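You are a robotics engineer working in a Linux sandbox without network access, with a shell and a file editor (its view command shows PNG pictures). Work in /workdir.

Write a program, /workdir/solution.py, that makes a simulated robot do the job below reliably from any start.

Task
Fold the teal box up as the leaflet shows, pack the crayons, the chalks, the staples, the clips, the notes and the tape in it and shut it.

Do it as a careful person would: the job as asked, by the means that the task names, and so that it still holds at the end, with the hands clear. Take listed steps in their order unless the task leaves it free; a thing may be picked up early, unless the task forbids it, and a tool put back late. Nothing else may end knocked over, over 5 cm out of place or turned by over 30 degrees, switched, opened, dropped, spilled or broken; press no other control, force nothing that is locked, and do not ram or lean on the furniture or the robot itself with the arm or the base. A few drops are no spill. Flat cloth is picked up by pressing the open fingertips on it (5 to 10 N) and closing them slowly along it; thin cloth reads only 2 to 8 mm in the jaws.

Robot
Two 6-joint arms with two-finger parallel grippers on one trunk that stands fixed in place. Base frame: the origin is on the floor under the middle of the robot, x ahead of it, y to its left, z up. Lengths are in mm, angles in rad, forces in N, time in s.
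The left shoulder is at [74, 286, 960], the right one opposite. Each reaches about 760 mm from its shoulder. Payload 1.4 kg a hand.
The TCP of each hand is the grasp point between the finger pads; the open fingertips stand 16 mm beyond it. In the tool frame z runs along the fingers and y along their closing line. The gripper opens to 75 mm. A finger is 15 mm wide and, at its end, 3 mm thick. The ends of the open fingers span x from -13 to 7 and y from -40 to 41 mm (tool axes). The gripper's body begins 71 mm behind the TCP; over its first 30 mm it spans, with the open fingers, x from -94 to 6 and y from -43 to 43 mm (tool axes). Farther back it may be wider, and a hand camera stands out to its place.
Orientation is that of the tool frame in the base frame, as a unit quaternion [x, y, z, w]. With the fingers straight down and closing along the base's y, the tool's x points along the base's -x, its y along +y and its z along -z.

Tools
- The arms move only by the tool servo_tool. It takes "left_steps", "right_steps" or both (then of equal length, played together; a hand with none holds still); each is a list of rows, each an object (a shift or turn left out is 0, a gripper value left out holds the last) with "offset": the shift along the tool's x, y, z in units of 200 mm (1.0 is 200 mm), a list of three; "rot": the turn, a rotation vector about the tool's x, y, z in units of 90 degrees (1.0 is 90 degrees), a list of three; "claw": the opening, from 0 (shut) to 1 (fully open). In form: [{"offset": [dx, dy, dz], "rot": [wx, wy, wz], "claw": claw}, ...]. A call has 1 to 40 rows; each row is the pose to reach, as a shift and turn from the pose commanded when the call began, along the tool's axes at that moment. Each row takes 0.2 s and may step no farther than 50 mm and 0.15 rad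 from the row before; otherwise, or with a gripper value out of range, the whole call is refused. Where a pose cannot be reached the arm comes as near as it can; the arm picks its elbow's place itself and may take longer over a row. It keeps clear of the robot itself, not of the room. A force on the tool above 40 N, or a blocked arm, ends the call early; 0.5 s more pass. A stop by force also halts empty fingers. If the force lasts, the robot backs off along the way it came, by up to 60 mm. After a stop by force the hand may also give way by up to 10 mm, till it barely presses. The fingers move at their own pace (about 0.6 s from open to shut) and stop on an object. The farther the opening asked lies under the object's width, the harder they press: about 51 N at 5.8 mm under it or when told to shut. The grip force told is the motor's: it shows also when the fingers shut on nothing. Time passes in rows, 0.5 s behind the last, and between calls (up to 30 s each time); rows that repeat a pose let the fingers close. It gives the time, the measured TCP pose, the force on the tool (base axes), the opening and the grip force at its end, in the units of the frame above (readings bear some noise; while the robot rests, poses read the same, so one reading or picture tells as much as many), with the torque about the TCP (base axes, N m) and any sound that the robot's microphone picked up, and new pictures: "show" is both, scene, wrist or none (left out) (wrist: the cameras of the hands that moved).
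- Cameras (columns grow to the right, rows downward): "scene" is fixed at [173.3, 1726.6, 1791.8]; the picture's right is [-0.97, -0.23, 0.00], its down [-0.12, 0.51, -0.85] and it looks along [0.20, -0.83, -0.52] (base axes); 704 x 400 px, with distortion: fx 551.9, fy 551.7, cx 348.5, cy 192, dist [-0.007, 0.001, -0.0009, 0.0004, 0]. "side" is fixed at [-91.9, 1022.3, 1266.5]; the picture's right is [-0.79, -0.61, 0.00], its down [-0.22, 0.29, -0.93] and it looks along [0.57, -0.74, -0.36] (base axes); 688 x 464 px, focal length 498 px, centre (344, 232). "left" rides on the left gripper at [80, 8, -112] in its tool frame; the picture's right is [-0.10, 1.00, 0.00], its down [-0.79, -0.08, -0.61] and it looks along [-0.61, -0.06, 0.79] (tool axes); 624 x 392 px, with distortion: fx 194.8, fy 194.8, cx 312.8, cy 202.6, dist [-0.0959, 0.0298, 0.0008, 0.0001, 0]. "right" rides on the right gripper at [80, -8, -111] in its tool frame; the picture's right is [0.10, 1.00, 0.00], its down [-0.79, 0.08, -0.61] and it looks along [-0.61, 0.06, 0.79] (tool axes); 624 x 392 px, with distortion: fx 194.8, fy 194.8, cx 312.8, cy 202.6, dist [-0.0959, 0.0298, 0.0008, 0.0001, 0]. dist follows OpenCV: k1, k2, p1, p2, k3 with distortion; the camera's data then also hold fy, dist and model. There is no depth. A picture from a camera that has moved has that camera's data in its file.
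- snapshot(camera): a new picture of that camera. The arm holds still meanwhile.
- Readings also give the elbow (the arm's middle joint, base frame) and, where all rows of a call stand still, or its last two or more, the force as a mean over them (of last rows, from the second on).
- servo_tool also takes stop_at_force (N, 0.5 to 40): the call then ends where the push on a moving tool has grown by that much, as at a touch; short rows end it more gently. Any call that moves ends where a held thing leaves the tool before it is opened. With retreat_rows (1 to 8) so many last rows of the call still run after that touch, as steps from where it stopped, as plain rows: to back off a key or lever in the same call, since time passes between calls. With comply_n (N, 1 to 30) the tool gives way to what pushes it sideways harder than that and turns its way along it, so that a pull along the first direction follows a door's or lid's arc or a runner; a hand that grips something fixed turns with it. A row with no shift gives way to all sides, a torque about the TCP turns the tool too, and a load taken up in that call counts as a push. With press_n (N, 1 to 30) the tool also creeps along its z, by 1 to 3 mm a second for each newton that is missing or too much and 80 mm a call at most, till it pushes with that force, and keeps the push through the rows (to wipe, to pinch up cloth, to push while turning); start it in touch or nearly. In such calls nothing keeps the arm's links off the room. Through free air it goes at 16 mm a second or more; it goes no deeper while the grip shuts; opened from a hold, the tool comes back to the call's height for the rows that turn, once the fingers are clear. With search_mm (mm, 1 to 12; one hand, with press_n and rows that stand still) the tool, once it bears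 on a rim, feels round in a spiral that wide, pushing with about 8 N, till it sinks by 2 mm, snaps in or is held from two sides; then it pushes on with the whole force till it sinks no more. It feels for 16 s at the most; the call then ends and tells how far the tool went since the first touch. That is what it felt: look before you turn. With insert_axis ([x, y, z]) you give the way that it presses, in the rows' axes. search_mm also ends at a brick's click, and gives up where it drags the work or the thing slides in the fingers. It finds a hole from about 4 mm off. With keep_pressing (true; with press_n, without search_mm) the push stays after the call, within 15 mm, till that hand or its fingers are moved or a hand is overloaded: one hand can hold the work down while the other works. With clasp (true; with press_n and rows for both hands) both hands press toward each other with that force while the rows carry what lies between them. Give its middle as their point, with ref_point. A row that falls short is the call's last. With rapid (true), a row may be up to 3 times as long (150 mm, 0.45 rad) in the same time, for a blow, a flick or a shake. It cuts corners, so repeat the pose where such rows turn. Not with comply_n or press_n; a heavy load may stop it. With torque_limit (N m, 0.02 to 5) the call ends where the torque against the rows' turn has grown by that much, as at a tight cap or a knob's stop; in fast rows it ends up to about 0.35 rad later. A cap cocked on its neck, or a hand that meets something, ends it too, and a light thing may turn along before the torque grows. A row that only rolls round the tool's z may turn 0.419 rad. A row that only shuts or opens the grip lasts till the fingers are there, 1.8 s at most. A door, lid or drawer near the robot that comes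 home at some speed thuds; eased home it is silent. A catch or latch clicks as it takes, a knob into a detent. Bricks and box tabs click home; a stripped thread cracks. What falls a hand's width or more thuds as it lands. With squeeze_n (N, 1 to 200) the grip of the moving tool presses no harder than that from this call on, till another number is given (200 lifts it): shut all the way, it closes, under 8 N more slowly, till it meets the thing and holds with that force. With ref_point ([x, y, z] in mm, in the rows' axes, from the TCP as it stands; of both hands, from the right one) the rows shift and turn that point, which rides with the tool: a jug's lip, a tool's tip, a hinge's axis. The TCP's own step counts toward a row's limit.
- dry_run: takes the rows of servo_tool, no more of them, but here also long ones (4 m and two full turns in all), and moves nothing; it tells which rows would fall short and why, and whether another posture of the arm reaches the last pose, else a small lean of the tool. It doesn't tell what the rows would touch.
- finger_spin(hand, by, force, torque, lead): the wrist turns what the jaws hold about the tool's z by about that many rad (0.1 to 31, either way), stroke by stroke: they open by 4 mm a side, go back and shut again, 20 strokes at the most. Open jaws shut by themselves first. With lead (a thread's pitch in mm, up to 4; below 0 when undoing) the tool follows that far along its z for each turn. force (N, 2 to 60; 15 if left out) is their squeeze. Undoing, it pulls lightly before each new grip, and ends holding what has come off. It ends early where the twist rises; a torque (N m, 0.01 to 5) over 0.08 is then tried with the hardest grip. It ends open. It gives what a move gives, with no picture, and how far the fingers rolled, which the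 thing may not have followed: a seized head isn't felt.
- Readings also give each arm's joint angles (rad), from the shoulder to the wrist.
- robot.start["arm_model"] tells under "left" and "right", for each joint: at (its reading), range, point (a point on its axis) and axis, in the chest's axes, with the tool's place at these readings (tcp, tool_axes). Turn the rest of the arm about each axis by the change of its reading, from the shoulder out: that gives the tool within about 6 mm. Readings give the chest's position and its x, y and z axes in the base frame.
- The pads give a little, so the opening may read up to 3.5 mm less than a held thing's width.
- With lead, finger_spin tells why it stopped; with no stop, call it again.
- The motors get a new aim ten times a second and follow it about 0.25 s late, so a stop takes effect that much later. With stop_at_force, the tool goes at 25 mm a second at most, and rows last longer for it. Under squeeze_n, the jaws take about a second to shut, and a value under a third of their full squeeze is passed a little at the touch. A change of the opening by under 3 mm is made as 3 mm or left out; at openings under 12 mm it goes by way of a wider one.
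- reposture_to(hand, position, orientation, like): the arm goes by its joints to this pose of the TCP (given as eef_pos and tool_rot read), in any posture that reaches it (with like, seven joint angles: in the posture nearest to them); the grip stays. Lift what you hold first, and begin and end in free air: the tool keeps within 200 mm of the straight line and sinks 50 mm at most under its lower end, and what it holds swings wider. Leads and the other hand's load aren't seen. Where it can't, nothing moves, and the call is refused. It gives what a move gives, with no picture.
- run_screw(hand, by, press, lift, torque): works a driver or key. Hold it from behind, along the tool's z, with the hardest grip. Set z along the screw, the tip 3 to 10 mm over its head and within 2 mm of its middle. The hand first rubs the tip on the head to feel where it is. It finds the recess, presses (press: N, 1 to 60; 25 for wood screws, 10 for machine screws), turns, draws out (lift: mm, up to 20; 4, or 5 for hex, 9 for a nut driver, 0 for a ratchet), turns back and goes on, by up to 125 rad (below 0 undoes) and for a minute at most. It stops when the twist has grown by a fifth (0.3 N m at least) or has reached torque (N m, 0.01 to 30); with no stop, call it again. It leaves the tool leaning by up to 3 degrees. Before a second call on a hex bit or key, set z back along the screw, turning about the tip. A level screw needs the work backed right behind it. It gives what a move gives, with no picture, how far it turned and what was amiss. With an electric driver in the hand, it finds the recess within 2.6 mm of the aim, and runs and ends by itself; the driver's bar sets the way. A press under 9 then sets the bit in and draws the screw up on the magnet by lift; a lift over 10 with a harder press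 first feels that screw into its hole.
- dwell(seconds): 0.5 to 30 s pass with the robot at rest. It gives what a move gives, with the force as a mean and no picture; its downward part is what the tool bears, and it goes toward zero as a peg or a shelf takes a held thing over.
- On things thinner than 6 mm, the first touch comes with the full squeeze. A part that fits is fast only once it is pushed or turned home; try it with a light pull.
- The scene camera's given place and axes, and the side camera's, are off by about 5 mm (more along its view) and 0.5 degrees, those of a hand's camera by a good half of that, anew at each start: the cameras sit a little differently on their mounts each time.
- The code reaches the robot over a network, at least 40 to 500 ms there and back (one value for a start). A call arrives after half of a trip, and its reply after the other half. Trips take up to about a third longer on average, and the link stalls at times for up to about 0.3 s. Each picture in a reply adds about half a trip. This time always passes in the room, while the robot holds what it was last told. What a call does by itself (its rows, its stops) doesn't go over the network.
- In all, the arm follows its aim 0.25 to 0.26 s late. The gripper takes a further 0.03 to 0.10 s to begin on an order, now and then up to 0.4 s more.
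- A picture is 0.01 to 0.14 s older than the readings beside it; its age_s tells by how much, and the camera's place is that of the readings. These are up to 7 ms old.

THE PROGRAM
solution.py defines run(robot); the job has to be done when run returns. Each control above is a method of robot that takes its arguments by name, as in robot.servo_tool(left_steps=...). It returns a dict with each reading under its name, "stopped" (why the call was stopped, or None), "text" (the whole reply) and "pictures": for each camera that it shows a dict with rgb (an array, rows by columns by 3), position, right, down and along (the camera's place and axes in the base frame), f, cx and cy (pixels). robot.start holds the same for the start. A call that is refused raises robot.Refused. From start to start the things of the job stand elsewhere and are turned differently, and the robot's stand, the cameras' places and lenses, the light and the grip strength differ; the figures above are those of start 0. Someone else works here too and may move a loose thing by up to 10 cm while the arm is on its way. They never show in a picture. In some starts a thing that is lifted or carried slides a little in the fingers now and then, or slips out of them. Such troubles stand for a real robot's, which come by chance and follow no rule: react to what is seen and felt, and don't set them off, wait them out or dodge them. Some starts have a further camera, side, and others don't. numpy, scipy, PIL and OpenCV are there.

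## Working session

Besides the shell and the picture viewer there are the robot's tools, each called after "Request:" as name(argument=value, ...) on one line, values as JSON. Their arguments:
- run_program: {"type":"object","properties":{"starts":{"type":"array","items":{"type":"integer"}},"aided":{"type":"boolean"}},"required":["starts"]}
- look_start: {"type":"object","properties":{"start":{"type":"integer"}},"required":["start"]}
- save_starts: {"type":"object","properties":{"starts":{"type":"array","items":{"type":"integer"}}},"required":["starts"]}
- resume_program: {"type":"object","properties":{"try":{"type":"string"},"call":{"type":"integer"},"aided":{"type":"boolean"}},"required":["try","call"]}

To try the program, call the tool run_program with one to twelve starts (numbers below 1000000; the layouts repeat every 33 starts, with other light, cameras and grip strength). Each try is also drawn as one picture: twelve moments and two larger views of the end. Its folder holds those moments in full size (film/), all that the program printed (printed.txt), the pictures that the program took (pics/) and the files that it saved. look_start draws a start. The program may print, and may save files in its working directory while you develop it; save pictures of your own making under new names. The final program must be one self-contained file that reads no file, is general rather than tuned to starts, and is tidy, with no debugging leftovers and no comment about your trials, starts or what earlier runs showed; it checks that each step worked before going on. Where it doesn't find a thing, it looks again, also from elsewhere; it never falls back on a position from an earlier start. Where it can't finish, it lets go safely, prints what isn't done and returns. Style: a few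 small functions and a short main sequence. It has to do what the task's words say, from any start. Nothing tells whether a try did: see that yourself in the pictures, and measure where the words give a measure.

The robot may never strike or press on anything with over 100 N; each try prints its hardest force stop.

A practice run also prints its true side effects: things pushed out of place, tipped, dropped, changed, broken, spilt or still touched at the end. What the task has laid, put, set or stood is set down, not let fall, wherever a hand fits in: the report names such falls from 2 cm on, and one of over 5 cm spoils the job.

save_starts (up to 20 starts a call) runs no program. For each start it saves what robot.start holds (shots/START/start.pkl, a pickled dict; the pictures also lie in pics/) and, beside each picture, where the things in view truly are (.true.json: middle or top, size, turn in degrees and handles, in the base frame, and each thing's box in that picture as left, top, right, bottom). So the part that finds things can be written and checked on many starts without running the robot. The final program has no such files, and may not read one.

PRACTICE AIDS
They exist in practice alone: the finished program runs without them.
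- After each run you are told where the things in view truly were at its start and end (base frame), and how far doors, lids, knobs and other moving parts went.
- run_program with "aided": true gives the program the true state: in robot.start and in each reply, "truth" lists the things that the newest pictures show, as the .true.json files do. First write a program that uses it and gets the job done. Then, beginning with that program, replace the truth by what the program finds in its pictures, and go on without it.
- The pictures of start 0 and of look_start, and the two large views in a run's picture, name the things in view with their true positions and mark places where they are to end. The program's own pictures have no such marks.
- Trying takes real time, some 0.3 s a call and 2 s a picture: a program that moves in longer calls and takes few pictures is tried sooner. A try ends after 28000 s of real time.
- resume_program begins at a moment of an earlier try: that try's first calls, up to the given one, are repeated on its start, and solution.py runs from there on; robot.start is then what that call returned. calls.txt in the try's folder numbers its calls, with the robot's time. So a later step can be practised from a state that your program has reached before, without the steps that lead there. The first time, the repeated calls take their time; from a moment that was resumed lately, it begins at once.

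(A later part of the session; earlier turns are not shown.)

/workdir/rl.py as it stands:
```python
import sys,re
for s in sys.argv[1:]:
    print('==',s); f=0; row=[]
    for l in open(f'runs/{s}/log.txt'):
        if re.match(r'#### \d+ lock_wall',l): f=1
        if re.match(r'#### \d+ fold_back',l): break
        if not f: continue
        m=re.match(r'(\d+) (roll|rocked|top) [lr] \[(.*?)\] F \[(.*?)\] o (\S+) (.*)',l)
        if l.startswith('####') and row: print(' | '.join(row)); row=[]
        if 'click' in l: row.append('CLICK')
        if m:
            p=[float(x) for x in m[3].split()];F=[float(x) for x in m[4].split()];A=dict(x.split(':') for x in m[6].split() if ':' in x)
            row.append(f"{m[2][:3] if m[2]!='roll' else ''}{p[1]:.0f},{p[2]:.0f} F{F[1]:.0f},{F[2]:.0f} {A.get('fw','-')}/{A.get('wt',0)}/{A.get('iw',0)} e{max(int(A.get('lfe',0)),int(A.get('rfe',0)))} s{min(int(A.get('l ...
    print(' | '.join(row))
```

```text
truly, at the start (base frame, mm): teal box middle [318.0, 139.0, 741.0], turned 28.0 degrees; crayons middle [392.0, -322.0, 761.0], turned 177.0 degrees; teal box inside top [317.0, 141.0, 743.0], turned 28.0 degrees; chalks middle [282.0, -316.0, 761.0], turned 177.0 degrees; staples middle [397.0, -234.0, 760.0], turned 177.0 degrees; clips middle [287.0, -228.0, 761.0], turned 177.0 degrees; notes middle [402.0, -146.0, 761.0], turned 177.0 degrees; tape middle [292.0, -140.0, 761.0], turned 177.0 degrees; teal box left front ear middle [252.0, -10.0, 741.0], turned to -0.0 degrees (shut 90.0, open 0.0); teal box left side middle [204.0, 78.0, 741.0], turned to 0.0 degrees (shut 90.0, open 0.0); teal box front wall middle [364.0, 54.0, 741.0], turned to -0.0 degrees (shut 90.0, open 0.0); teal box wall top middle [376.0, 31.0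, 741.0], turned to -0.0 degrees (shut 90.0, open 0.0); teal box inner wall middle [388.0, 9.0, 741.0], turned to -0.0 degrees (shut 90.0, open 0.0); order board middle [342.0, -231.0, 746.0], turned 177.0 degrees; teal box left back ear middle [159.0, 162.0, 741.0], turned to 0.0 degrees (shut 90.0, open 0.0); teal box back wall middle [272.0, 224.0, 741.0], turned to -0.0 degrees (shut 90.0, open 0.0)
truly, at the end (base frame, mm): teal box middle [407.0, 193.0, 741.0], turned 179.0 degrees; crayons middle [392.0, -322.0, 761.0], turned 177.0 degrees; teal box inside top [406.0, 191.0, 743.0], turned 179.0 degrees; chalks middle [282.0, -316.0, 761.0], turned 177.0 degrees; staples middle [397.0, -234.0, 760.0], turned 177.0 degrees; clips middle [287.0, -228.0, 761.0], turned 177.0 degrees; notes middle [402.0, -146.0, 761.0], turned 177.0 degrees; tape middle [292.0, -140.0, 761.0], turned 177.0 degrees; teal box right front ear middle [331.0, 266.0, 763.0], turned to 88.5 degrees (shut 90.0, open 0.0); teal box wall top middle [409.0, 296.0, 780.0], turned to 25.0 degrees (shut 90.0, open 0.0); teal box inner wall middle [409.0, 278.0, 795.0], turned to 70.7 degrees (shut 90.0, open 0.0); teal box front wall middle [409.0, 281.0, 759.0], turned to 51.8 degrees (shut 90.0, open 0.0); teal box right side middle [301.0, 195.0, 764.0], turned to 91.8 degrees (shut 90.0, open 0.0); order board middle [342.0, -231.0, 746.0], turned 177.0 degrees; teal box left front ear middle [486.0, 263.0, 763.0], turned to 88.3 degrees (shut 90.0, open 0.0); yellow t-shirt middle [302.0, -846.0, 766.0], its own corners (two of the hem, then the upper outer ends) [[320.0, -854.0, 741.0], [286.0, -795.0, 741.0], [264.0, -759.0, 745.0], [368.0, -919.0, 741.0]], the middle of its top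 edge [302.0, -731.0, 741.0], 24% lying open
truly, parts that move: teal box left front ear turns from 90 (shut) to 0 (open) degrees: -0 at the start, -78.8 to 149.1 on the way, 88.3 at the end; teal box left side turns from 90 (shut) to 0 (open) degrees: 0 at the start, 0 to 162.8 on the way, 91.3 at the end; teal box front wall turns from 90 (shut) to 0 (open) degrees: -0 at the start, -0.3 to 92.4 on the way, 51.8 at the end; teal box wall top turns from 90 (shut) to 0 (open) degrees: -0 at the start, -0 to 106.1 on the way, 25 at the end; teal box inner wall turns from 90 (shut) to 0 (open) degrees: -0 at the start, -0 to 124.7 on the way, 70.7 at the end; teal box left back ear turns from 90 (shut) to 0 (open) degrees: 0 at the start, -78.8 to 0.1 on the way, -44.6 at the end; teal box back wall turns from 90 (shut) to 0 (open) degrees: -0 at the start, -1 to 1.9 on the way, 0.3 at the end; teal box right front ear turns from 90 (shut) to 0 (open) degrees: -0 at the start, -78.8 to 153.1 on the way, 88.5 at the end
get_beari:46 fold_side:254 fold_fron:349 1497s stops 5 BAD 6
#### 638 recover

start 33: the program ran to its end; ended at 3090 s after 1543 calls; force stops 12, the hardest at 40 N; side effects: none; picture: runs/094_start33/film.png
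truly, at the start (base frame, mm): teal box middle [463.0, 122.0, 741.0], turned -69.0 degrees; crayons middle [338.0, -229.0, 761.0], turned 61.0 degrees; teal box inside top [465.0, 122.0, 743.0], turned -69.0 degrees; chalks middle [392.0, -133.0, 761.0], turned 61.0 degrees; staples middle [415.0, -272.0, 760.0], turned 61.0 degrees; clips middle [469.0, -176.0, 761.0], turned 61.0 degrees; notes middle [491.0, -315.0, 761.0], turned 61.0 degrees; tape middle [546.0, -219.0, 761.0], turned 61.0 degrees; teal box inner wall middle [325.0, 69.0, 741.0], turned to 0.0 degrees (shut 90.0, open 0.0); teal box wall top middle [349.0, 78.0, 741.0], turned to -0.0 degrees (shut 90.0, open 0.0); teal box front wall middle [373.0, 87.0, 741.0], turned to -0.0 degrees (shut 90.0, open 0.0); teal box right front ear middle [417.0, -34.0, 741.0], turned to -0.0 degrees (shut 90.0, open 0.0); teal box left front ear middle [325.0, 206.0, 741.0], turned to -0.0 degrees (shut 90.0, open 0.0); order board middle [442.0, -224.0, 746.0], turned 61.0 degrees; teal box right side middle [510.0, 1.0, 741.0], turned to 0.0 degrees (shut 90.0, open 0.0); teal box left side middle [417.0, 242.0, 741.0], turned to 0.0 degrees (shut 90.0, open 0.0)
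truly, at the end (base frame, mm): teal box middle [322.0, 30.0, 741.0], turned -6.0 degrees; crayons middle [260.0, 44.0, 752.0], turned 84.0 degrees; teal box inside top [322.0, 32.0, 743.0], turned -6.0 degrees; chalks middle [263.0, 41.0, 770.0], turned 87.0 degrees; staples middle [322.0, 42.0, 769.0], turned 83.0 degrees; clips middle [321.0, 40.0, 752.0], turned 84.0 degrees; notes middle [380.0, 37.0, 752.0], turned 174.0 degrees; tape middle [379.0, 40.0, 770.0], turned 108.0 degrees; order board middle [442.0, -224.0, 746.0], turned 61.0 degrees; teal box left lid wing middle [230.0, 106.0, 842.0], turned to 101.4 degrees (shut 90.0, open 0.0); teal box lid middle [330.0, 112.0, 844.0], turned to 53.4 degrees (shut 90.0, open 0.0); teal box lid flap middle [327.0, 81.0, 923.0], turned to 28.9 degrees (shut 90.0, open 0.0); yellow t-shirt middle [402.0, -796.0, 766.0], its own corners (two of the hem, then the upper outer ends) [[420.0, -804.0, 741.0], [386.0, -745.0, 741.0], [364.0, -709.0, 745.0], [468.0, -869.0, 741.0]], the middle of its top edge [402.0, -681.0, 741.0], 24% lying open; teal box left back ear middle [249.0, 109.0, 763.0], turned to 88.3 degrees (shut 90.0, open 0.0)
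truly, parts that move: teal box inner wall turns from 90 (shut) to 0 (open) degrees: 0 at the start, 0 to 108.7 on the way, 94.4 at the end; teal box wall top turns from 90 (shut) to 0 (open) degrees: -0 at the start, -0 to 98.6 on the way, 84.6 at the end; teal box front wall turns from 90 (shut) to 0 (open) degrees: -0 at the start, -0 to 91.3 on the way, 89.4 at the end; teal box right front ear turns from 90 (shut) to 0 (open) degrees: -0 at the start, -78.8 to 150.6 on the way, 89.6 at the end; teal box left front ear turns from 90 (shut) to 0 (open) degrees: -0 at the start, -78.8 to 145.8 on the way, 89.6 at the end; teal box right side turns from 90 (shut) to 0 (open) degrees: 0 at the start, 0 to 162.6 on the way, 91.7 at the end; teal box left side turns from 90 (shut) to 0 (open) degrees: 0 at the start, 0 to 162.9 on the way, 91.7 at the end; teal box back wall turns from 90 (shut) to 0 (open) degrees: -0 at the start, -1 to 90.6 on the way, 88.9 at the end
get_beari:46 fold_side:294 fold_fron:393 lock_wall:430 fold_back:976 pack_all:1118 3163s stops 13 BAD 38
#### 1538 recover

start 24: the program ran to its end; ended at 2140 s after 1042 calls; force stops 1, the hardest at 40 N; side effects: none; picture: runs/094_start24/film.png
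truly, at the start (base frame, mm): teal box middle [441.0, 152.0, 741.0], turned -78.0 degrees; crayons middle [561.0, -46.0, 761.0], turned -15.0 degrees; teal box inside top [442.0, 152.0, 743.0], turned -78.0 degrees; chalks middle [667.0, -74.0, 761.0], turned -15.0 degrees; staples middle [538.0, -131.0, 760.0], turned -15.0 degrees; clips middle [644.0, -159.0, 761.0], turned -15.0 degrees; notes middle [516.0, -216.0, 761.0], turned -15.0 degrees; tape middle [622.0, -244.0, 761.0], turned -15.0 degrees; teal box inner wall middle [296.0, 121.0, 741.0], turned to -0.0 degrees (shut 90.0, open 0.0); teal box wall top middle [321.0, 127.0, 741.0], turned to -0.0 degrees (shut 90.0, open 0.0); teal box front wall middle [346.0, 132.0, 741.0], turned to -0.0 degrees (shut 90.0, open 0.0); teal box right front ear middle [370.0, 5.0, 741.0], turned to -0.0 degrees (shut 90.0, open 0.0); teal box left front ear middle [317.0, 258.0, 741.0], turned to -0.0 degrees (shut 90.0, open 0.0); teal box right side middle [467.0, 25.0, 741.0], turned to 0.0 degrees (shut 90.0, open 0.0); teal box left side middle [414.0, 278.0, 741.0], turned to 0.0 degrees (shut 90.0, open 0.0); teal box back wall middle [535.0, 171.0, 741.0], turned to -0.0 degrees (shut 90.0, open 0.0)
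truly, at the end (base frame, mm): teal box middle [377.0, 136.0, 741.0], turned -7.0 degrees; crayons middle [318.0, 163.0, 752.0], turned -96.0 degrees; teal box inside top [377.0, 138.0, 743.0], turned -7.0 degrees; chalks middle [321.0, 160.0, 770.0], turned 83.0 degrees; staples middle [376.0, 149.0, 769.0], turned 83.0 degrees; clips middle [377.0, 151.0, 752.0], turned 83.0 degrees; notes middle [437.0, 142.0, 752.0], turned -8.0 degrees; tape middle [437.0, 143.0, 770.0], turned 104.0 degrees; teal box left back ear middle [305.0, 217.0, 764.0], turned to 89.4 degrees (shut 90.0, open 0.0); teal box back wall middle [386.0, 211.0, 764.0], turned to 87.4 degrees (shut 90.0, open 0.0); teal box left lid wing middle [280.0, 154.0, 766.0], turned to 102.9 degrees (shut 90.0, open 0.0); teal box left side middle [271.0, 150.0, 764.0], turned to 90.0 degrees (shut 90.0, open 0.0); yellow t-shirt middle [452.0, -746.0, 766.0], its own corners (two of the hem, then the upper outer ends) [[470.0, -754.0, 741.0], [436.0, -695.0, 741.0], [414.0, -659.0, 745.0], [518.0, -819.0, 741.0]], the middle of its top edge [452.0, -631.0, 741.0], 24% lying open; teal box lid middle [377.0, 143.0, 783.0], turned to 95.3 degrees (shut 90.0, open 0.0); teal box right back ear middle [466.0, 196.0, 764.0], turned to 89.4 degrees (shut 90.0, open 0.0)
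truly, parts that move: teal box inner wall turns from 90 (shut) to 0 (open) degrees: -0 at the start, -0 to 109.3 on the way, 100.3 at the end; teal box wall top turns from 90 (shut) to 0 (open) degrees: -0 at the start, -0 to 97.8 on the way, 78.6 at the end; teal box front wall turns from 90 (shut) to 0 (open) degrees: -0 at the start, -0.3 to 91.4 on the way, 89.5 at the end; teal box right front ear turns from 90 (shut) to 0 (open) degrees: -0 at the start, -78.8 to 151.4 on the way, 89.6 at the end; teal box left front ear turns from 90 (shut) to 0 (open) degrees: -0 at the start, -78.8 to 145.5 on the way, 89.6 at the end; teal box right side turns from 90 (shut) to 0 (open) degrees: 0 at the start, 0 to 162.9 on the way, 88.7 at the end; teal box left side turns from 90 (shut) to 0 (open) degrees: 0 at the start, 0 to 162.9 on the way, 90 at the end; teal box back wall turns from 90 (shut) to 0 (open) degrees: -0 at the start, -1.1 to 90.6 on the way, 87.4 at the end
get_beari:46 fold_side:264 fold_fron:360 lock_wall:406 fold_back:725 pack_all:859 shut_lid:1041 2260s stops 3 BAD 6
The box is folded, packed and shut.

start 25: the program ran to its end; ended at 1731 s after 782 calls; force stops 0; side effects: none; picture: runs/094_start25/film.png
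truly, at the start (base frame, mm): teal box middle [437.0, 262.0, 741.0], turned -108.0 degrees; crayons middle [568.0, -79.0, 761.0], turned -23.0 degrees; teal box inside top [439.0, 261.0, 743.0], turned -108.0 degrees; chalks middle [669.0, -122.0, 761.0], turned -23.0 degrees; staples middle [533.0, -160.0, 760.0], turned -23.0 degrees; clips middle [634.0, -203.0, 761.0], turned -23.0 degrees; notes middle [498.0, -241.0, 761.0], turned -23.0 degrees; tape middle [600.0, -284.0, 761.0], turned -23.0 degrees; teal box right front ear middle [302.0, 170.0, 741.0], turned to -0.0 degrees (shut 90.0, open 0.0); teal box right side middle [397.0, 139.0, 741.0], turned to 0.0 degrees (shut 90.0, open 0.0); teal box wall top middle [320.0, 300.0, 741.0], turned to -0.0 degrees (shut 90.0, open 0.0); teal box front wall middle [345.0, 292.0, 741.0], turned to -0.0 degrees (shut 90.0, open 0.0); teal box inner wall middle [296.0, 308.0, 741.0], turned to -0.0 degrees (shut 90.0, open 0.0); teal box right back ear middle [488.0, 109.0, 741.0], turned to 0.0 degrees (shut 90.0, open 0.0); teal box back wall middle [529.0, 232.0, 741.0], turned to -0.0 degrees (shut 90.0, open 0.0); teal box right lid wing middle [581.0, 89.0, 741.0], turned to 0.0 degrees (shut 90.0, open 0.0)
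truly, at the end (base frame, mm): teal box middle [353.0, 107.0, 741.0], turned -5.0 degrees; crayons middle [294.0, 121.0, 752.0], turned 85.0 degrees; teal box inside top [354.0, 109.0, 743.0], turned -5.0 degrees; chalks middle [293.0, 122.0, 770.0], turned 85.0 degrees; staples middle [352.0, 115.0, 751.0], turned 84.0 degrees; clips middle [354.0, 120.0, 769.0], turned 85.0 degrees; notes middle [414.0, 118.0, 770.0], turned -5.0 degrees; tape middle [418.0, 119.0, 752.0], turned 83.0 degrees; teal box left back ear middle [279.0, 185.0, 764.0], turned to 89.4 degrees (shut 90.0, open 0.0); teal box back wall middle [360.0, 182.0, 764.0], turned to 87.4 degrees (shut 90.0, open 0.0); yellow t-shirt middle [453.0, -746.0, 766.0], its own corners (two of the hem, then the upper outer ends) [[470.0, -754.0, 741.0], [436.0, -695.0, 741.0], [414.0, -659.0, 745.0], [519.0, -819.0, 741.0]], the middle of its top edge [452.0, -631.0, 741.0], 24% lying open; teal box left lid wing middle [256.0, 120.0, 768.0], turned to 102.7 degrees (shut 90.0, open 0.0); teal box left side middle [247.0, 116.0, 764.0], turned to 89.6 degrees (shut 90.0, open 0.0); teal box lid middle [354.0, 114.0, 785.0], turned to 94.2 degrees (shut 90.0, open 0.0); teal box right back ear middle [440.0, 171.0, 764.0], turned to 89.4 degrees (shut 90.0, open 0.0)
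truly, parts that move: teal box right front ear turns from 90 (shut) to 0 (open) degrees: -0 at the start, -67.8 to 149.4 on the way, 89.6 at the end; teal box right side turns from 90 (shut) to 0 (open) degrees: 0 at the start, 0 to 159.2 on the way, 89.6 at the end; teal box wall top turns from 90 (shut) to 0 (open) degrees: -0 at the start, -0.1 to 98.4 on the way, 80.9 at the end; teal box front wall turns from 90 (shut) to 0 (open) degrees: -0 at the start, -0 to 91.1 on the way, 89.4 at the end; teal box inner wall turns from 90 (shut) to 0 (open) degrees: -0 at the start, -0 to 108.7 on the way, 98.1 at the end; teal box right back ear turns from 90 (shut) to 0 (open) degrees: 0 at the start, -68.2 to 152.1 on the way, 89.4 at the end; teal box back wall turns from 90 (shut) to 0 (open) degrees: -0 at the start, -1.1 to 90.7 on the way, 87.4 at the end; teal box right lid wing turns from 90 (shut) to 0 (open) degrees: 0 at the start, 0 to 172 on the way, 103.2 at the end
get_beari:46 fold_side:174 fold_fron:273 lock_wall:313 fold_back:603 pack_all:734 shut_lid:781 1786s stops 0 BAD 1
The box is folded, packed and shut.

start 4: the program ran to its end; ended at 1268 s after 637 calls; force stops 0; side effects: none; picture: runs/094_start4/film.png
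truly, at the start (base frame, mm): teal box middle [342.0, 160.0, 741.0], turned 15.0 degrees; crayons middle [503.0, -194.0, 761.0], turned -133.0 degrees; teal box inside top [341.0, 162.0, 743.0], turned 15.0 degrees; chalks middle [428.0, -274.0, 761.0], turned -133.0 degrees; staples middle [439.0, -134.0, 760.0], turned -133.0 degrees; clips middle [364.0, -214.0, 761.0], turned -133.0 degrees; notes middle [375.0, -74.0, 761.0], turned -133.0 degrees; tape middle [300.0, -154.0, 761.0], turned -133.0 degrees; teal box front wall middle [366.0, 67.0, 741.0], turned to -0.0 degrees (shut 90.0, open 0.0); teal box wall top middle [373.0, 42.0, 741.0], turned to -0.0 degrees (shut 90.0, open 0.0); teal box left side middle [217.0, 128.0, 741.0], turned to 0.0 degrees (shut 90.0, open 0.0); teal box left front ear middle [242.0, 32.0, 741.0], turned to -0.0 degrees (shut 90.0, open 0.0); teal box inner wall middle [379.0, 17.0, 741.0], turned to -0.0 degrees (shut 90.0, open 0.0); teal box back wall middle [317.0, 254.0, 741.0], turned to -0.0 degrees (shut 90.0, open 0.0); teal box left back ear middle [193.0, 221.0, 741.0], turned to 0.0 degrees (shut 90.0, open 0.0); teal box right side middle [467.0, 193.0, 741.0], turned to 0.0 degrees (shut 90.0, open 0.0)
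truly, at the end (base frame, mm): teal box middle [400.0, 284.0, 741.0], turned 178.0 degrees; crayons middle [503.0, -195.0, 761.0], turned -133.0 degrees; teal box inside top [400.0, 283.0, 743.0], turned 178.0 degrees; chalks middle [428.0, -275.0, 761.0], turned -133.0 degrees; staples middle [439.0, -134.0, 760.0], turned -133.0 degrees; clips middle [364.0, -215.0, 761.0], turned -133.0 degrees; notes middle [375.0, -74.0, 761.0], turned -133.0 degrees; tape middle [300.0, -154.0, 761.0], turned -133.0 degrees; teal box right front ear middle [326.0, 359.0, 763.0], turned to 88.5 degrees (shut 90.0, open 0.0); teal box inner wall middle [404.0, 369.0, 795.0], turned to 72.4 degrees (shut 90.0, open 0.0); teal box wall top middle [404.0, 387.0, 780.0], turned to 23.6 degrees (shut 90.0, open 0.0); teal box right side middle [294.0, 289.0, 764.0], turned to 91.6 degrees (shut 90.0, open 0.0); teal box front wall middle [404.0, 372.0, 759.0], turned to 51.8 degrees (shut 90.0, open 0.0); teal box right back ear middle [272.0, 201.0, 764.0], turned to -44.3 degrees (shut 90.0, open 0.0); yellow t-shirt middle [352.0, -746.0, 766.0], its own corners (two of the hem, then the upper outer ends) [[370.0, -754.0, 741.0], [336.0, -695.0, 741.0], [314.0, -659.0, 745.0], [418.0, -819.0, 741.0]], the middle of its top edge [352.0, -631.0, 741.0], 24% lying open; teal box left front ear middle [481.0, 353.0, 764.0], turned to 87.7 degrees (shut 90.0, open 0.0)
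truly, parts that move: teal box front wall turns from 90 (shut) to 0 (open) degrees: -0 at the start, -0 to 91.4 on the way, 51.8 at the end; teal box wall top turns from 90 (shut) to 0 (open) degrees: -0 at the start, -0.1 to 95.6 on the way, 23.6 at the end; teal box left side turns from 90 (shut) to 0 (open) degrees: 0 at the start, 0 to 162.5 on the way, 90.5 at the end; teal box left front ear turns from 90 (shut) to 0 (open) degrees: -0 at the start, -78.8 to 143.8 on the way, 87.7 at the end; teal box inner wall turns from 90 (shut) to 0 (open) degrees: -0 at the start, -0.1 to 125 on the way, 72.4 at the end; teal box back wall turns from 90 (shut) to 0 (open) degrees: -0 at the start, -1.1 to 2.2 on the way, 0.1 at the end; teal box left back ear turns from 90 (shut) to 0 (open) degrees: 0 at the start, -78.8 to 0.3 on the way, -43.6 at the end; teal box right side turns from 90 (shut) to 0 (open) degrees: 0 at the start, 0 to 162.7 on the way, 91.6 at the end
get_beari:46 fold_side:261 fold_fron:363 1456s stops 3 BAD 0
#### 632 recover

start 7: the program ran to its end; ended at 2038 s after 977 calls; force stops 2, the hardest at 40 N; side effects: none; picture: runs/094_start7/film.png
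truly, at the start (base frame, mm): teal box middle [316.0, 218.0, 741.0], turned -113.0 degrees; crayons middle [362.0, -30.0, 761.0], turned -19.0 degrees; teal box inside top [317.0, 217.0, 743.0], turned -113.0 degrees; chalks middle [466.0, -65.0, 761.0], turned -19.0 degrees; staples middle [334.0, -113.0, 760.0], turned -19.0 degrees; clips middle [438.0, -149.0, 761.0], turned -19.0 degrees; notes middle [306.0, -197.0, 761.0], turned -19.0 degrees; tape middle [410.0, -232.0, 761.0], turned -19.0 degrees; teal box right side middle [264.0, 100.0, 741.0], turned to 0.0 degrees (shut 90.0, open 0.0); teal box right back ear middle [353.0, 62.0, 741.0], turned to 0.0 degrees (shut 90.0, open 0.0); teal box back wall middle [404.0, 180.0, 741.0], turned to -0.0 degrees (shut 90.0, open 0.0); teal box right front ear middle [173.0, 139.0, 741.0], turned to -0.0 degrees (shut 90.0, open 0.0); teal box front wall middle [227.0, 257.0, 741.0], turned to -0.0 degrees (shut 90.0, open 0.0); teal box right lid wing middle [444.0, 33.0, 741.0], turned to 0.0 degrees (shut 90.0, open 0.0); teal box wall top middle [203.0, 267.0, 741.0], turned to -0.0 degrees (shut 90.0, open 0.0); teal box lid middle [488.0, 143.0, 741.0], turned to 0.0 degrees (shut 90.0, open 0.0)
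truly, at the end (base frame, mm): teal box middle [348.0, 115.0, 741.0], turned -11.0 degrees; crayons middle [287.0, 137.0, 752.0], turned -100.0 degrees; teal box inside top [348.0, 117.0, 743.0], turned -11.0 degrees; chalks middle [288.0, 145.0, 770.0], turned -100.0 degrees; staples middle [347.0, 128.0, 769.0], turned 80.0 degrees; clips middle [348.0, 134.0, 752.0], turned -100.0 degrees; notes middle [408.0, 121.0, 752.0], turned -11.0 degrees; tape middle [409.0, 122.0, 770.0], turned -27.0 degrees; teal box left back ear middle [281.0, 200.0, 764.0], turned to 89.4 degrees (shut 90.0, open 0.0); yellow t-shirt middle [302.0, -796.0, 766.0], its own corners (two of the hem, then the upper outer ends) [[320.0, -804.0, 741.0], [286.0, -745.0, 741.0], [264.0, -709.0, 745.0], [368.0, -869.0, 741.0]], the middle of its top edge [302.0, -681.0, 741.0], 24% lying open; teal box back wall middle [361.0, 189.0, 764.0], turned to 87.2 degrees (shut 90.0, open 0.0); teal box left lid wing middle [252.0, 137.0, 770.0], turned to 102.7 degrees (shut 90.0, open 0.0); teal box left side middle [243.0, 135.0, 764.0], turned to 89.6 degrees (shut 90.0, open 0.0); teal box lid middle [349.0, 122.0, 787.0], turned to 92.6 degrees (shut 90.0, open 0.0); order board middle [386.0, -131.0, 746.0], turned -19.0 degrees
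truly, parts that move: teal box right side turns from 90 (shut) to 0 (open) degrees: 0 at the start, 0 to 163.2 on the way, 90 at the end; teal box right back ear turns from 90 (shut) to 0 (open) degrees: 0 at the start, -78.8 to 155 on the way, 90.1 at the end; teal box back wall turns from 90 (shut) to 0 (open) degrees: -0 at the start, -1.1 to 90.6 on the way, 87.2 at the end; teal box right front ear turns from 90 (shut) to 0 (open) degrees: -0 at the start, -78.8 to 158.1 on the way, 89.6 at the end; teal box front wall turns from 90 (shut) to 0 (open) degrees: -0 at the start, -7 to 91.2 on the way, 89.4 at the end; teal box right lid wing turns from 90 (shut) to 0 (open) degrees: 0 at the start, 0 to 171.6 on the way, 102.6 at the end; teal box wall top turns from 90 (shut) to 0 (open) degrees: -0 at the start, -0 to 98.2 on the way, 85.5 at the end; teal box lid turns from 90 (shut) to 0 (open) degrees: 0 at the start, -0.7 to 92.6 on the way, 92.6 at the end
get_beari:46 fold_side:183 fold_fron:281 lock_wall:328 fold_back:667 pack_all:801 shut_lid:976 2105s stops 2 BAD 4
The box is folded, packed and shut.
```

```bash
cd /workdir; cp -r src src_094; python3 sm.py 094; python3 rl.py 094_start26 094_start47 094_start4 094_start42 094_start50 | cut -c1-330
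```

```text
12  ls:p25,f65,F90,F98, rs:p24,f62,F88,F97, lfe:e78, rfe:e80, fw:t33, ROLL lbe:e0, rbe:e0, llw:p24,f68,F103, rlw:p25,f68,F104, lf:p25,f62,f70, bw:t24, cr cl no ch st ta LIDe65e48e49e48e47e47e47 LIDe73e48e48e49e48e48e49 LIDe56e56e51e65????????????????????? LIDe57e68???????????????????????????? LIDe46e55e57e55e56e55e55?????????? LID????e72e71e71e56e56e56e56?????????????? Given up, as the lid would not stay shut. Not done: shutting !R
24  ls:p23,!F !Rf61,F89,F98, rs:p0,p0,p21,f63,F90,F98, lfe:e76, rfe:e79, fw:t33, ROLL lbe:e78, rbe:e0, llw:p23,f64,F103, rlw:p24,f61,F103, lf:p24,f59,f72, bw:t13,t16,t19, cr cl ch st no ta LIDe50e50e50e50e50e51e50 LIDe62?????? LIDe73e65 The box is folded, packed and shut.
25  rs:p23,f64,F94, ls:p23,f64,F92,F97, lfe:e78, rfe:e79, fw:t32, ROLL lbe:e78, rbe:e0, llw:p24,f67,F103, rlw:p24,f61,F103, lf:p24,f55,f70, bw:t18, cr st cl ta no ch LIDe64? The box is folded, packed and shut.
26  rs:p23,f65,F94, ls:p23,f65,F95, lfe:e80, rfe:e78, fw:t27, ROLL!F !R ROLL? ROLL? ROLL ROLL?? ROLL ROLL ROLL Given up, as the front wall would not lock. Not done: lockin !R
31  rs:p22,f65,F91,F98, ls:p23,f62,F89,F97, lfe:e77, rfe:e78, fw:t32, ROLL?? lbe:e78, rbe:e0, llw:p23,f60,F103, rlw:p23,f63,F103, lf:p24,f36,?f69, bw:t10,t16, cr cl no? ch st ta LIDe58e57e61e55e55e62?????? LIDe59e62e64????????? LIDe49e55e56e56e56e56e56? LIDe49e56e56e56e57e56e57? LIDe48e60e60e60e66 The box is folded, packed and shut.
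33  ls:p4,p4,p24,f63,F89,F98, rs:p0,p0,p22,f63,F89,!F !RF97, lfe:e76, rfe:e79, fw:t31, ROLL lbe:e0, rbe:e81, llw:p23,!F !R!F !Rf66,F102, rlw:p23,!F !R!F !R!F !R!F !R!F !R!F !R!F !R!F !R!F !Rf62,F103, lf:p25,f63,f72, bw:t13,t21, cr cl no ch? st !R ta LIDe63??????? LIDe51e55e74e67?????? LID?e63?????? LIDe55e68?????????? LIDe71 !R? LID?e51e51e49e48e49e49e49????? Given up, as the lid would not stay shut. Not done: shutting !R
4  rs:p0,p0,p22,f63,F88,F97, ls:p4,p24,f63,F88,F97, lfe:e75, rfe:e80, fw:t31, ROLL ROLL ROLL ROLL ROLL ROLL ROLL ROLL Given up, as the front wall would not lock. Not done: lockin !R
42  ls:p22,f64,F89,F97, rs:p23,f66,F92, lfe:e80,e86, rfe:e80, fw:t34, ROLL ROLL? ROLL lbe:e82, rbe:e84, llw:p24,f57,F103, rlw:p24,f63,F103, lf:p24,f33,f62,f69, bw:t30, ta ch crNNN cl stNNN noNNN SEEK SEEK SEEK SEEK SEEK SEEK SEEK SEEK Given up, as the notes could not be packed. Not done: packin !R
47  ls:!O !R?!O !R??p22,?f64,F90,F97, rs:p22,f63,F90,F97, lfe:e78, rfe:e79, fw:t32, ROLL!F !R ROLL ROLL ROLL? ROLL ROLL ROLL ROLL? Given up, as the front wall would not lock. Not done: lockin !R
50  ls:p22,f63,!F !RF90,F98, rs:p23,f58,F89,F97, lfe:e76, rfe:e79, fw:t28, ROLL lbe:e0, rbe:e0, llw:p23,f62,F103, rlw:p22,f60,F103, lf:p23,f35,f70, bw:t15, cl no st ta cr chN LIDe57e57e51e51e63?????? LID??e59e58e58e58e58e58e58 LIDe74e64?????? LIDe74 !R? LID?e57e56e51e51e51e56 !R???????????????????????? Given up, as the box was lost from sight. Not done: shutting !R
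63  ls:p23,f65,F91,F97, rs:!F !Rp0,p9,p29,f64,F94, lfe:e78, rfe:e79, fw:t32, ROLL lbe:e0, rbe:e0, llw:p24,f64,F103, rlw:p23,?f64,F103, lf:p25,f60,f71, bw:t6,t10,t13,t14, cl no ta chNN stN crNNN SEEK SEEK!B !R SEEK SEEK SEEK SEEKNNN LIDe46e49e48e48e48e49e48 LIDe54e57e62?????? LIDe51e58e50e50e49e50e50 LIDe73e72e66?? The box is folded, packed and shut.
7 ? rs:?p24,f60,F93,F98, ls:p23,f61,F97, lfe:e79, rfe:e5,e83, fw:t32, ROLL lbe:e81, rbe:e82, llw:p24,!F !Rf70,F103, rlw:p24,!F !Rf67,F103, lf:p25,f61,f71, bw:t29, cr cl no ch st ta LID?e71e49e48e48e48e48e48 LID?e50e51e51e51e51e51e51 LIDe69 The box is folded, packed and shut.
== 094_start26
-63,62 F-7,2 93/41/12 e122 s82 | -59,48 F-7,16 93/68/12 e121 s82 | -60,49 F-4,19 93/69/12 e120 s83
-39,57 F-11,-1 90/45/1 e90 s87 | -57,39 F-5,9 69/77/10 e89 s87 | -65,30 F-3,10 62/95/14 e89 s89 | -69,24 F1,18 63/31/92 e89 s90 | -72,25 F2,16 61/29/94 e89 s90
-39,57 F-9,-0 90/50/52 e90 s91 | -50,25 F-4,2 79/64/62 e89 s91 | -51,15 F-1,2 76/60/64 e89 s91 | -54,7 F0,6 84/9/124 e90 s91 | -59,5 F5,4 86/5/130 e90 s91
-48,54 F-10,-1 90/24/73 e90 s91 | -61,25 F-3,1 80/38/83 e89 s91 | -62,13 F-2,-0 81/38/81 e89 s91 | -66,6 F-2,4 85/6/126 e90 s91 | -68,2 F1,1 87/0/136 e90 s91
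-48,53 F-10,-2 90/24/79 e90 s91 | -59,26 F-4,3 74/36/89 e89 s91 | -60,14 F-2,-1 78/35/91 e89 s91 | -61,12 F-5,12 86/2/122 e90 s91 | -63,12 F2,9 84/0/125 e89 s91
-49,56 F-12,-0 90/20/78 e90 s91 | -57,27 F-3,2 89/34/87 e90 s91 | -60,14 F-2,-0 80/32/86 e89 s91 | -64,3 F-3,3 87/10/129 e90 s91 | -67,3 F4,2 88/0/138 e90 s91
-42,58 F-9,0 90/20/81 e90 s91 | -55,24 F-5,-0 72/30/86 e89 s91 | -58,14 F-2,-1 74/33/91 e89 s91 | -59,8 F-1,8 79/5/120 e89 s91 | -61,8 F2,5 79/4/121 e89 s91
-41,57 F-8,-2 90/20/81 e90 s91 | -55,24 F-4,1 71/31/86 e89 s91 | -57,14 F-2,0 73/33/92 e89 s91 | -60,9 F-1,8 77/6/118 e89 s91 | -62,9 F3,8 77/6/118 e89 s91

== 094_start47
-68,64 F-7,3 92/40/12 e112 s83 | -63,49 F-5,15 92/70/14 e112 s84 | -64,43 F-5,18 91/87/13 e109 s92 | -52,40 F-1,33 91/87/14 e108 s92
-35,58 F-8,-2 90/47/2 e90 s91 | -38,56 F-3,16 90/50/0 e90 s91 | -67,36 F-4,11 45/106/10 e88 s91 | -67,33 F-4,23 46/102/15 e92 s91 | -70,32 F1,22 43/103/15 e88 s91
-38,56 F-9,-2 90/58/1 e90 s91 | -57,40 F-6,10 65/94/11 e89 s91 | -58,34 F-2,12 68/62/58 e89 s91 | -58,32 F1,25 74/20/104 e89 s91 | -59,31 F4,23 75/15/110 e89 s91
-37,60 F-7,-2 90/46/60 e90 s91 | -50,28 F-2,2 74/48/76 e89 s91 | -53,23 F-0,4 76/38/88 e89 s91 | -60,7 F-2,5 87/52/98 e90 s92 | -70,7 F0,4 90/63/116 e90 s92 | roc-67,6 F-0,15 90/67/113 e90 s92
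-40,59 F-9,-0 90/36/66 e90 s92 | -51,29 F-2,1 83/46/75 e89 s92 | -56,20 F-1,2 75/43/83 e89 s92 | -58,14 F-0,10 81/6/122 e89 s92 | -63,14 F2,6 82/3/125 e89 s92
-57,51 F-13,-2 91/24/70 e90 s92 | -64,30 F-4,3 90/41/76 e90 s92 | -66,23 F-2,-0 86/42/80 e90 s92 | -74,6 F-4,4 88/47/106 e90 s92 | -81,5 F-3,3 91/59/120 e90 s92 | roc-79,4 F-5,13 90/63/116 e90 s92
-45,56 F-9,-1 90/34/70 e90 s91 | -58,29 F-4,1 80/41/80 e89 s91 | -61,19 F-3,-1 77/39/80 e89 s91 | -66,13 F-3,9 79/9/117 e89 s91 | -68,13 F1,9 78/7/118 e89 s91
-43,58 F-8,-1 90/34/71 e90 s92 | -57,29 F-2,0 75/42/80 e89 s92 | -61,20 F-2,-0 75/40/82 e89 s92 | -65,14 F-0,10 78/9/116 e89 s92 | -66,14 F3,11 77/8/116 e89 s92

== 094_start4
-69,62 F-8,1 91/54/11 e108 s91 | -59,37 F-2,5 91/88/16 e90 s92 | -58,20 F-3,-0 70/43/6 e89 s92 | -66,11 F-4,6 68/50/8 e89 s90 | -70,20 F0,13 80/18/2 e89 s90
-44,65 F-3,4 75/69/9 e89 s89 | -43,55 F-0,21 73/95/11 e89 s90 | -45,53 F1,21 73/96/11 e89 s90 | -55,44 F3,32 73/96/11 e89 s90 | -70,46 F4,29 74/94/13 e89 s90
-38,60 F-7,0 90/54/7 e90 s90 | -54,38 F-5,8 67/88/21 e89 s90 | -56,33 F-2,10 71/49/74 e90 s90 | -57,30 F1,21 76/12/113 e89 s91 | -60,30 F5,19 75/10/114 e89 s91
-48,56 F-10,-1 90/28/64 e90 s91 | -56,32 F-4,2 90/46/70 e90 s91 | -60,22 F-2,1 80/49/78 e89 s91 | -64,7 F-2,3 88/49/103 e90 s91 | -74,7 F-1,1 90/61/118 e90 s91 | roc-64,4 F-3,11 90/68/112 e90 s91
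-44,59 F-10,-1 90/39/67 e90 s90 | -55,30 F-4,2 88/44/72 e90 s90 | -60,19 F-2,-0 78/45/78 e89 s90 | -64,12 F-1,8 82/4/124 e89 s91 | -66,12 F3,7 82/3/125 e89 s91
-41,59 F-8,-1 90/24/72 e90 s92 | -51,29 F-3,2 85/39/80 e90 s92 | -57,18 F-2,1 73/24/89 e89 s92 | -63,13 F-1,8 72/13/110 e89 s92 | -66,13 F2,5 72/12/110 e89 s92
-46,57 F-10,-1 90/23/72 e90 s91 | -57,31 F-4,2 90/37/77 e90 s91 | -62,21 F-3,1 80/38/83 e89 s91 | -67,12 F-3,6 81/6/121 e89 s91 | -69,12 F2,6 80/6/121 e89 s91
-46,58 F-11,-0 90/24/72 e90 s90 | -59,31 F-4,3 90/37/78 e90 s90 | -63,19 F-4,-0 80/38/82 e89 s90 | -67,13 F-2,8 81/7/121 e89 s90 | -70,13 F2,6 81/6/121 e89 s90

== 094_start42
-64,58 F-7,4 92/51/12 e112 s89 | -63,46 F-4,13 91/65/27 e104 s89 | -64,44 F-4,12 91/78/28 e99 s89 | -50,4 F-0,12 88/97/55 e90 s90 | -56,5 F1,5 89/79/88 e90 s90
-32,56 F-9,-1 90/56/46 e90 s90 | -39,25 F-3,2 82/70/60 e89 s90 | -39,13 F-1,4 82/65/67 e89 s90 | -45,7 F2,12 85/38/104 e89 s90 | -46,8 F8,7 86/32/112 e89 s90
-37,55 F-9,-0 90/44/62 e90 s90 | -43,24 F-3,2 80/61/68 e89 s90 | -44,15 F-0,1 80/57/73 e89 s90 | -49,3 F-0,8 85/41/101 e89 s90 | -66,5 F2,2 90/71/109 e90 s90 | CLICK | roc-63,3 F-2,14 90/80/101 e90 s90 | top-66,46 F3,19 89/86/94 e90 s90
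== 094_start50
-66,65 F-6,2 92/42/12 e107 s85 | -60,46 F-4,8 91/66/20 e103 s85 | -60,42 F-4,15 91/62/36 e102 s86 | -54,16 F-2,7 90/98/47 e90 s90 | -66,17 F2,8 90/70/109 e90 s90 | CLICK | roc-64,4 F-1,13 90/80/100 e90 s90 | top-60,47 F-0,17 90/83/96 e90 s90
```

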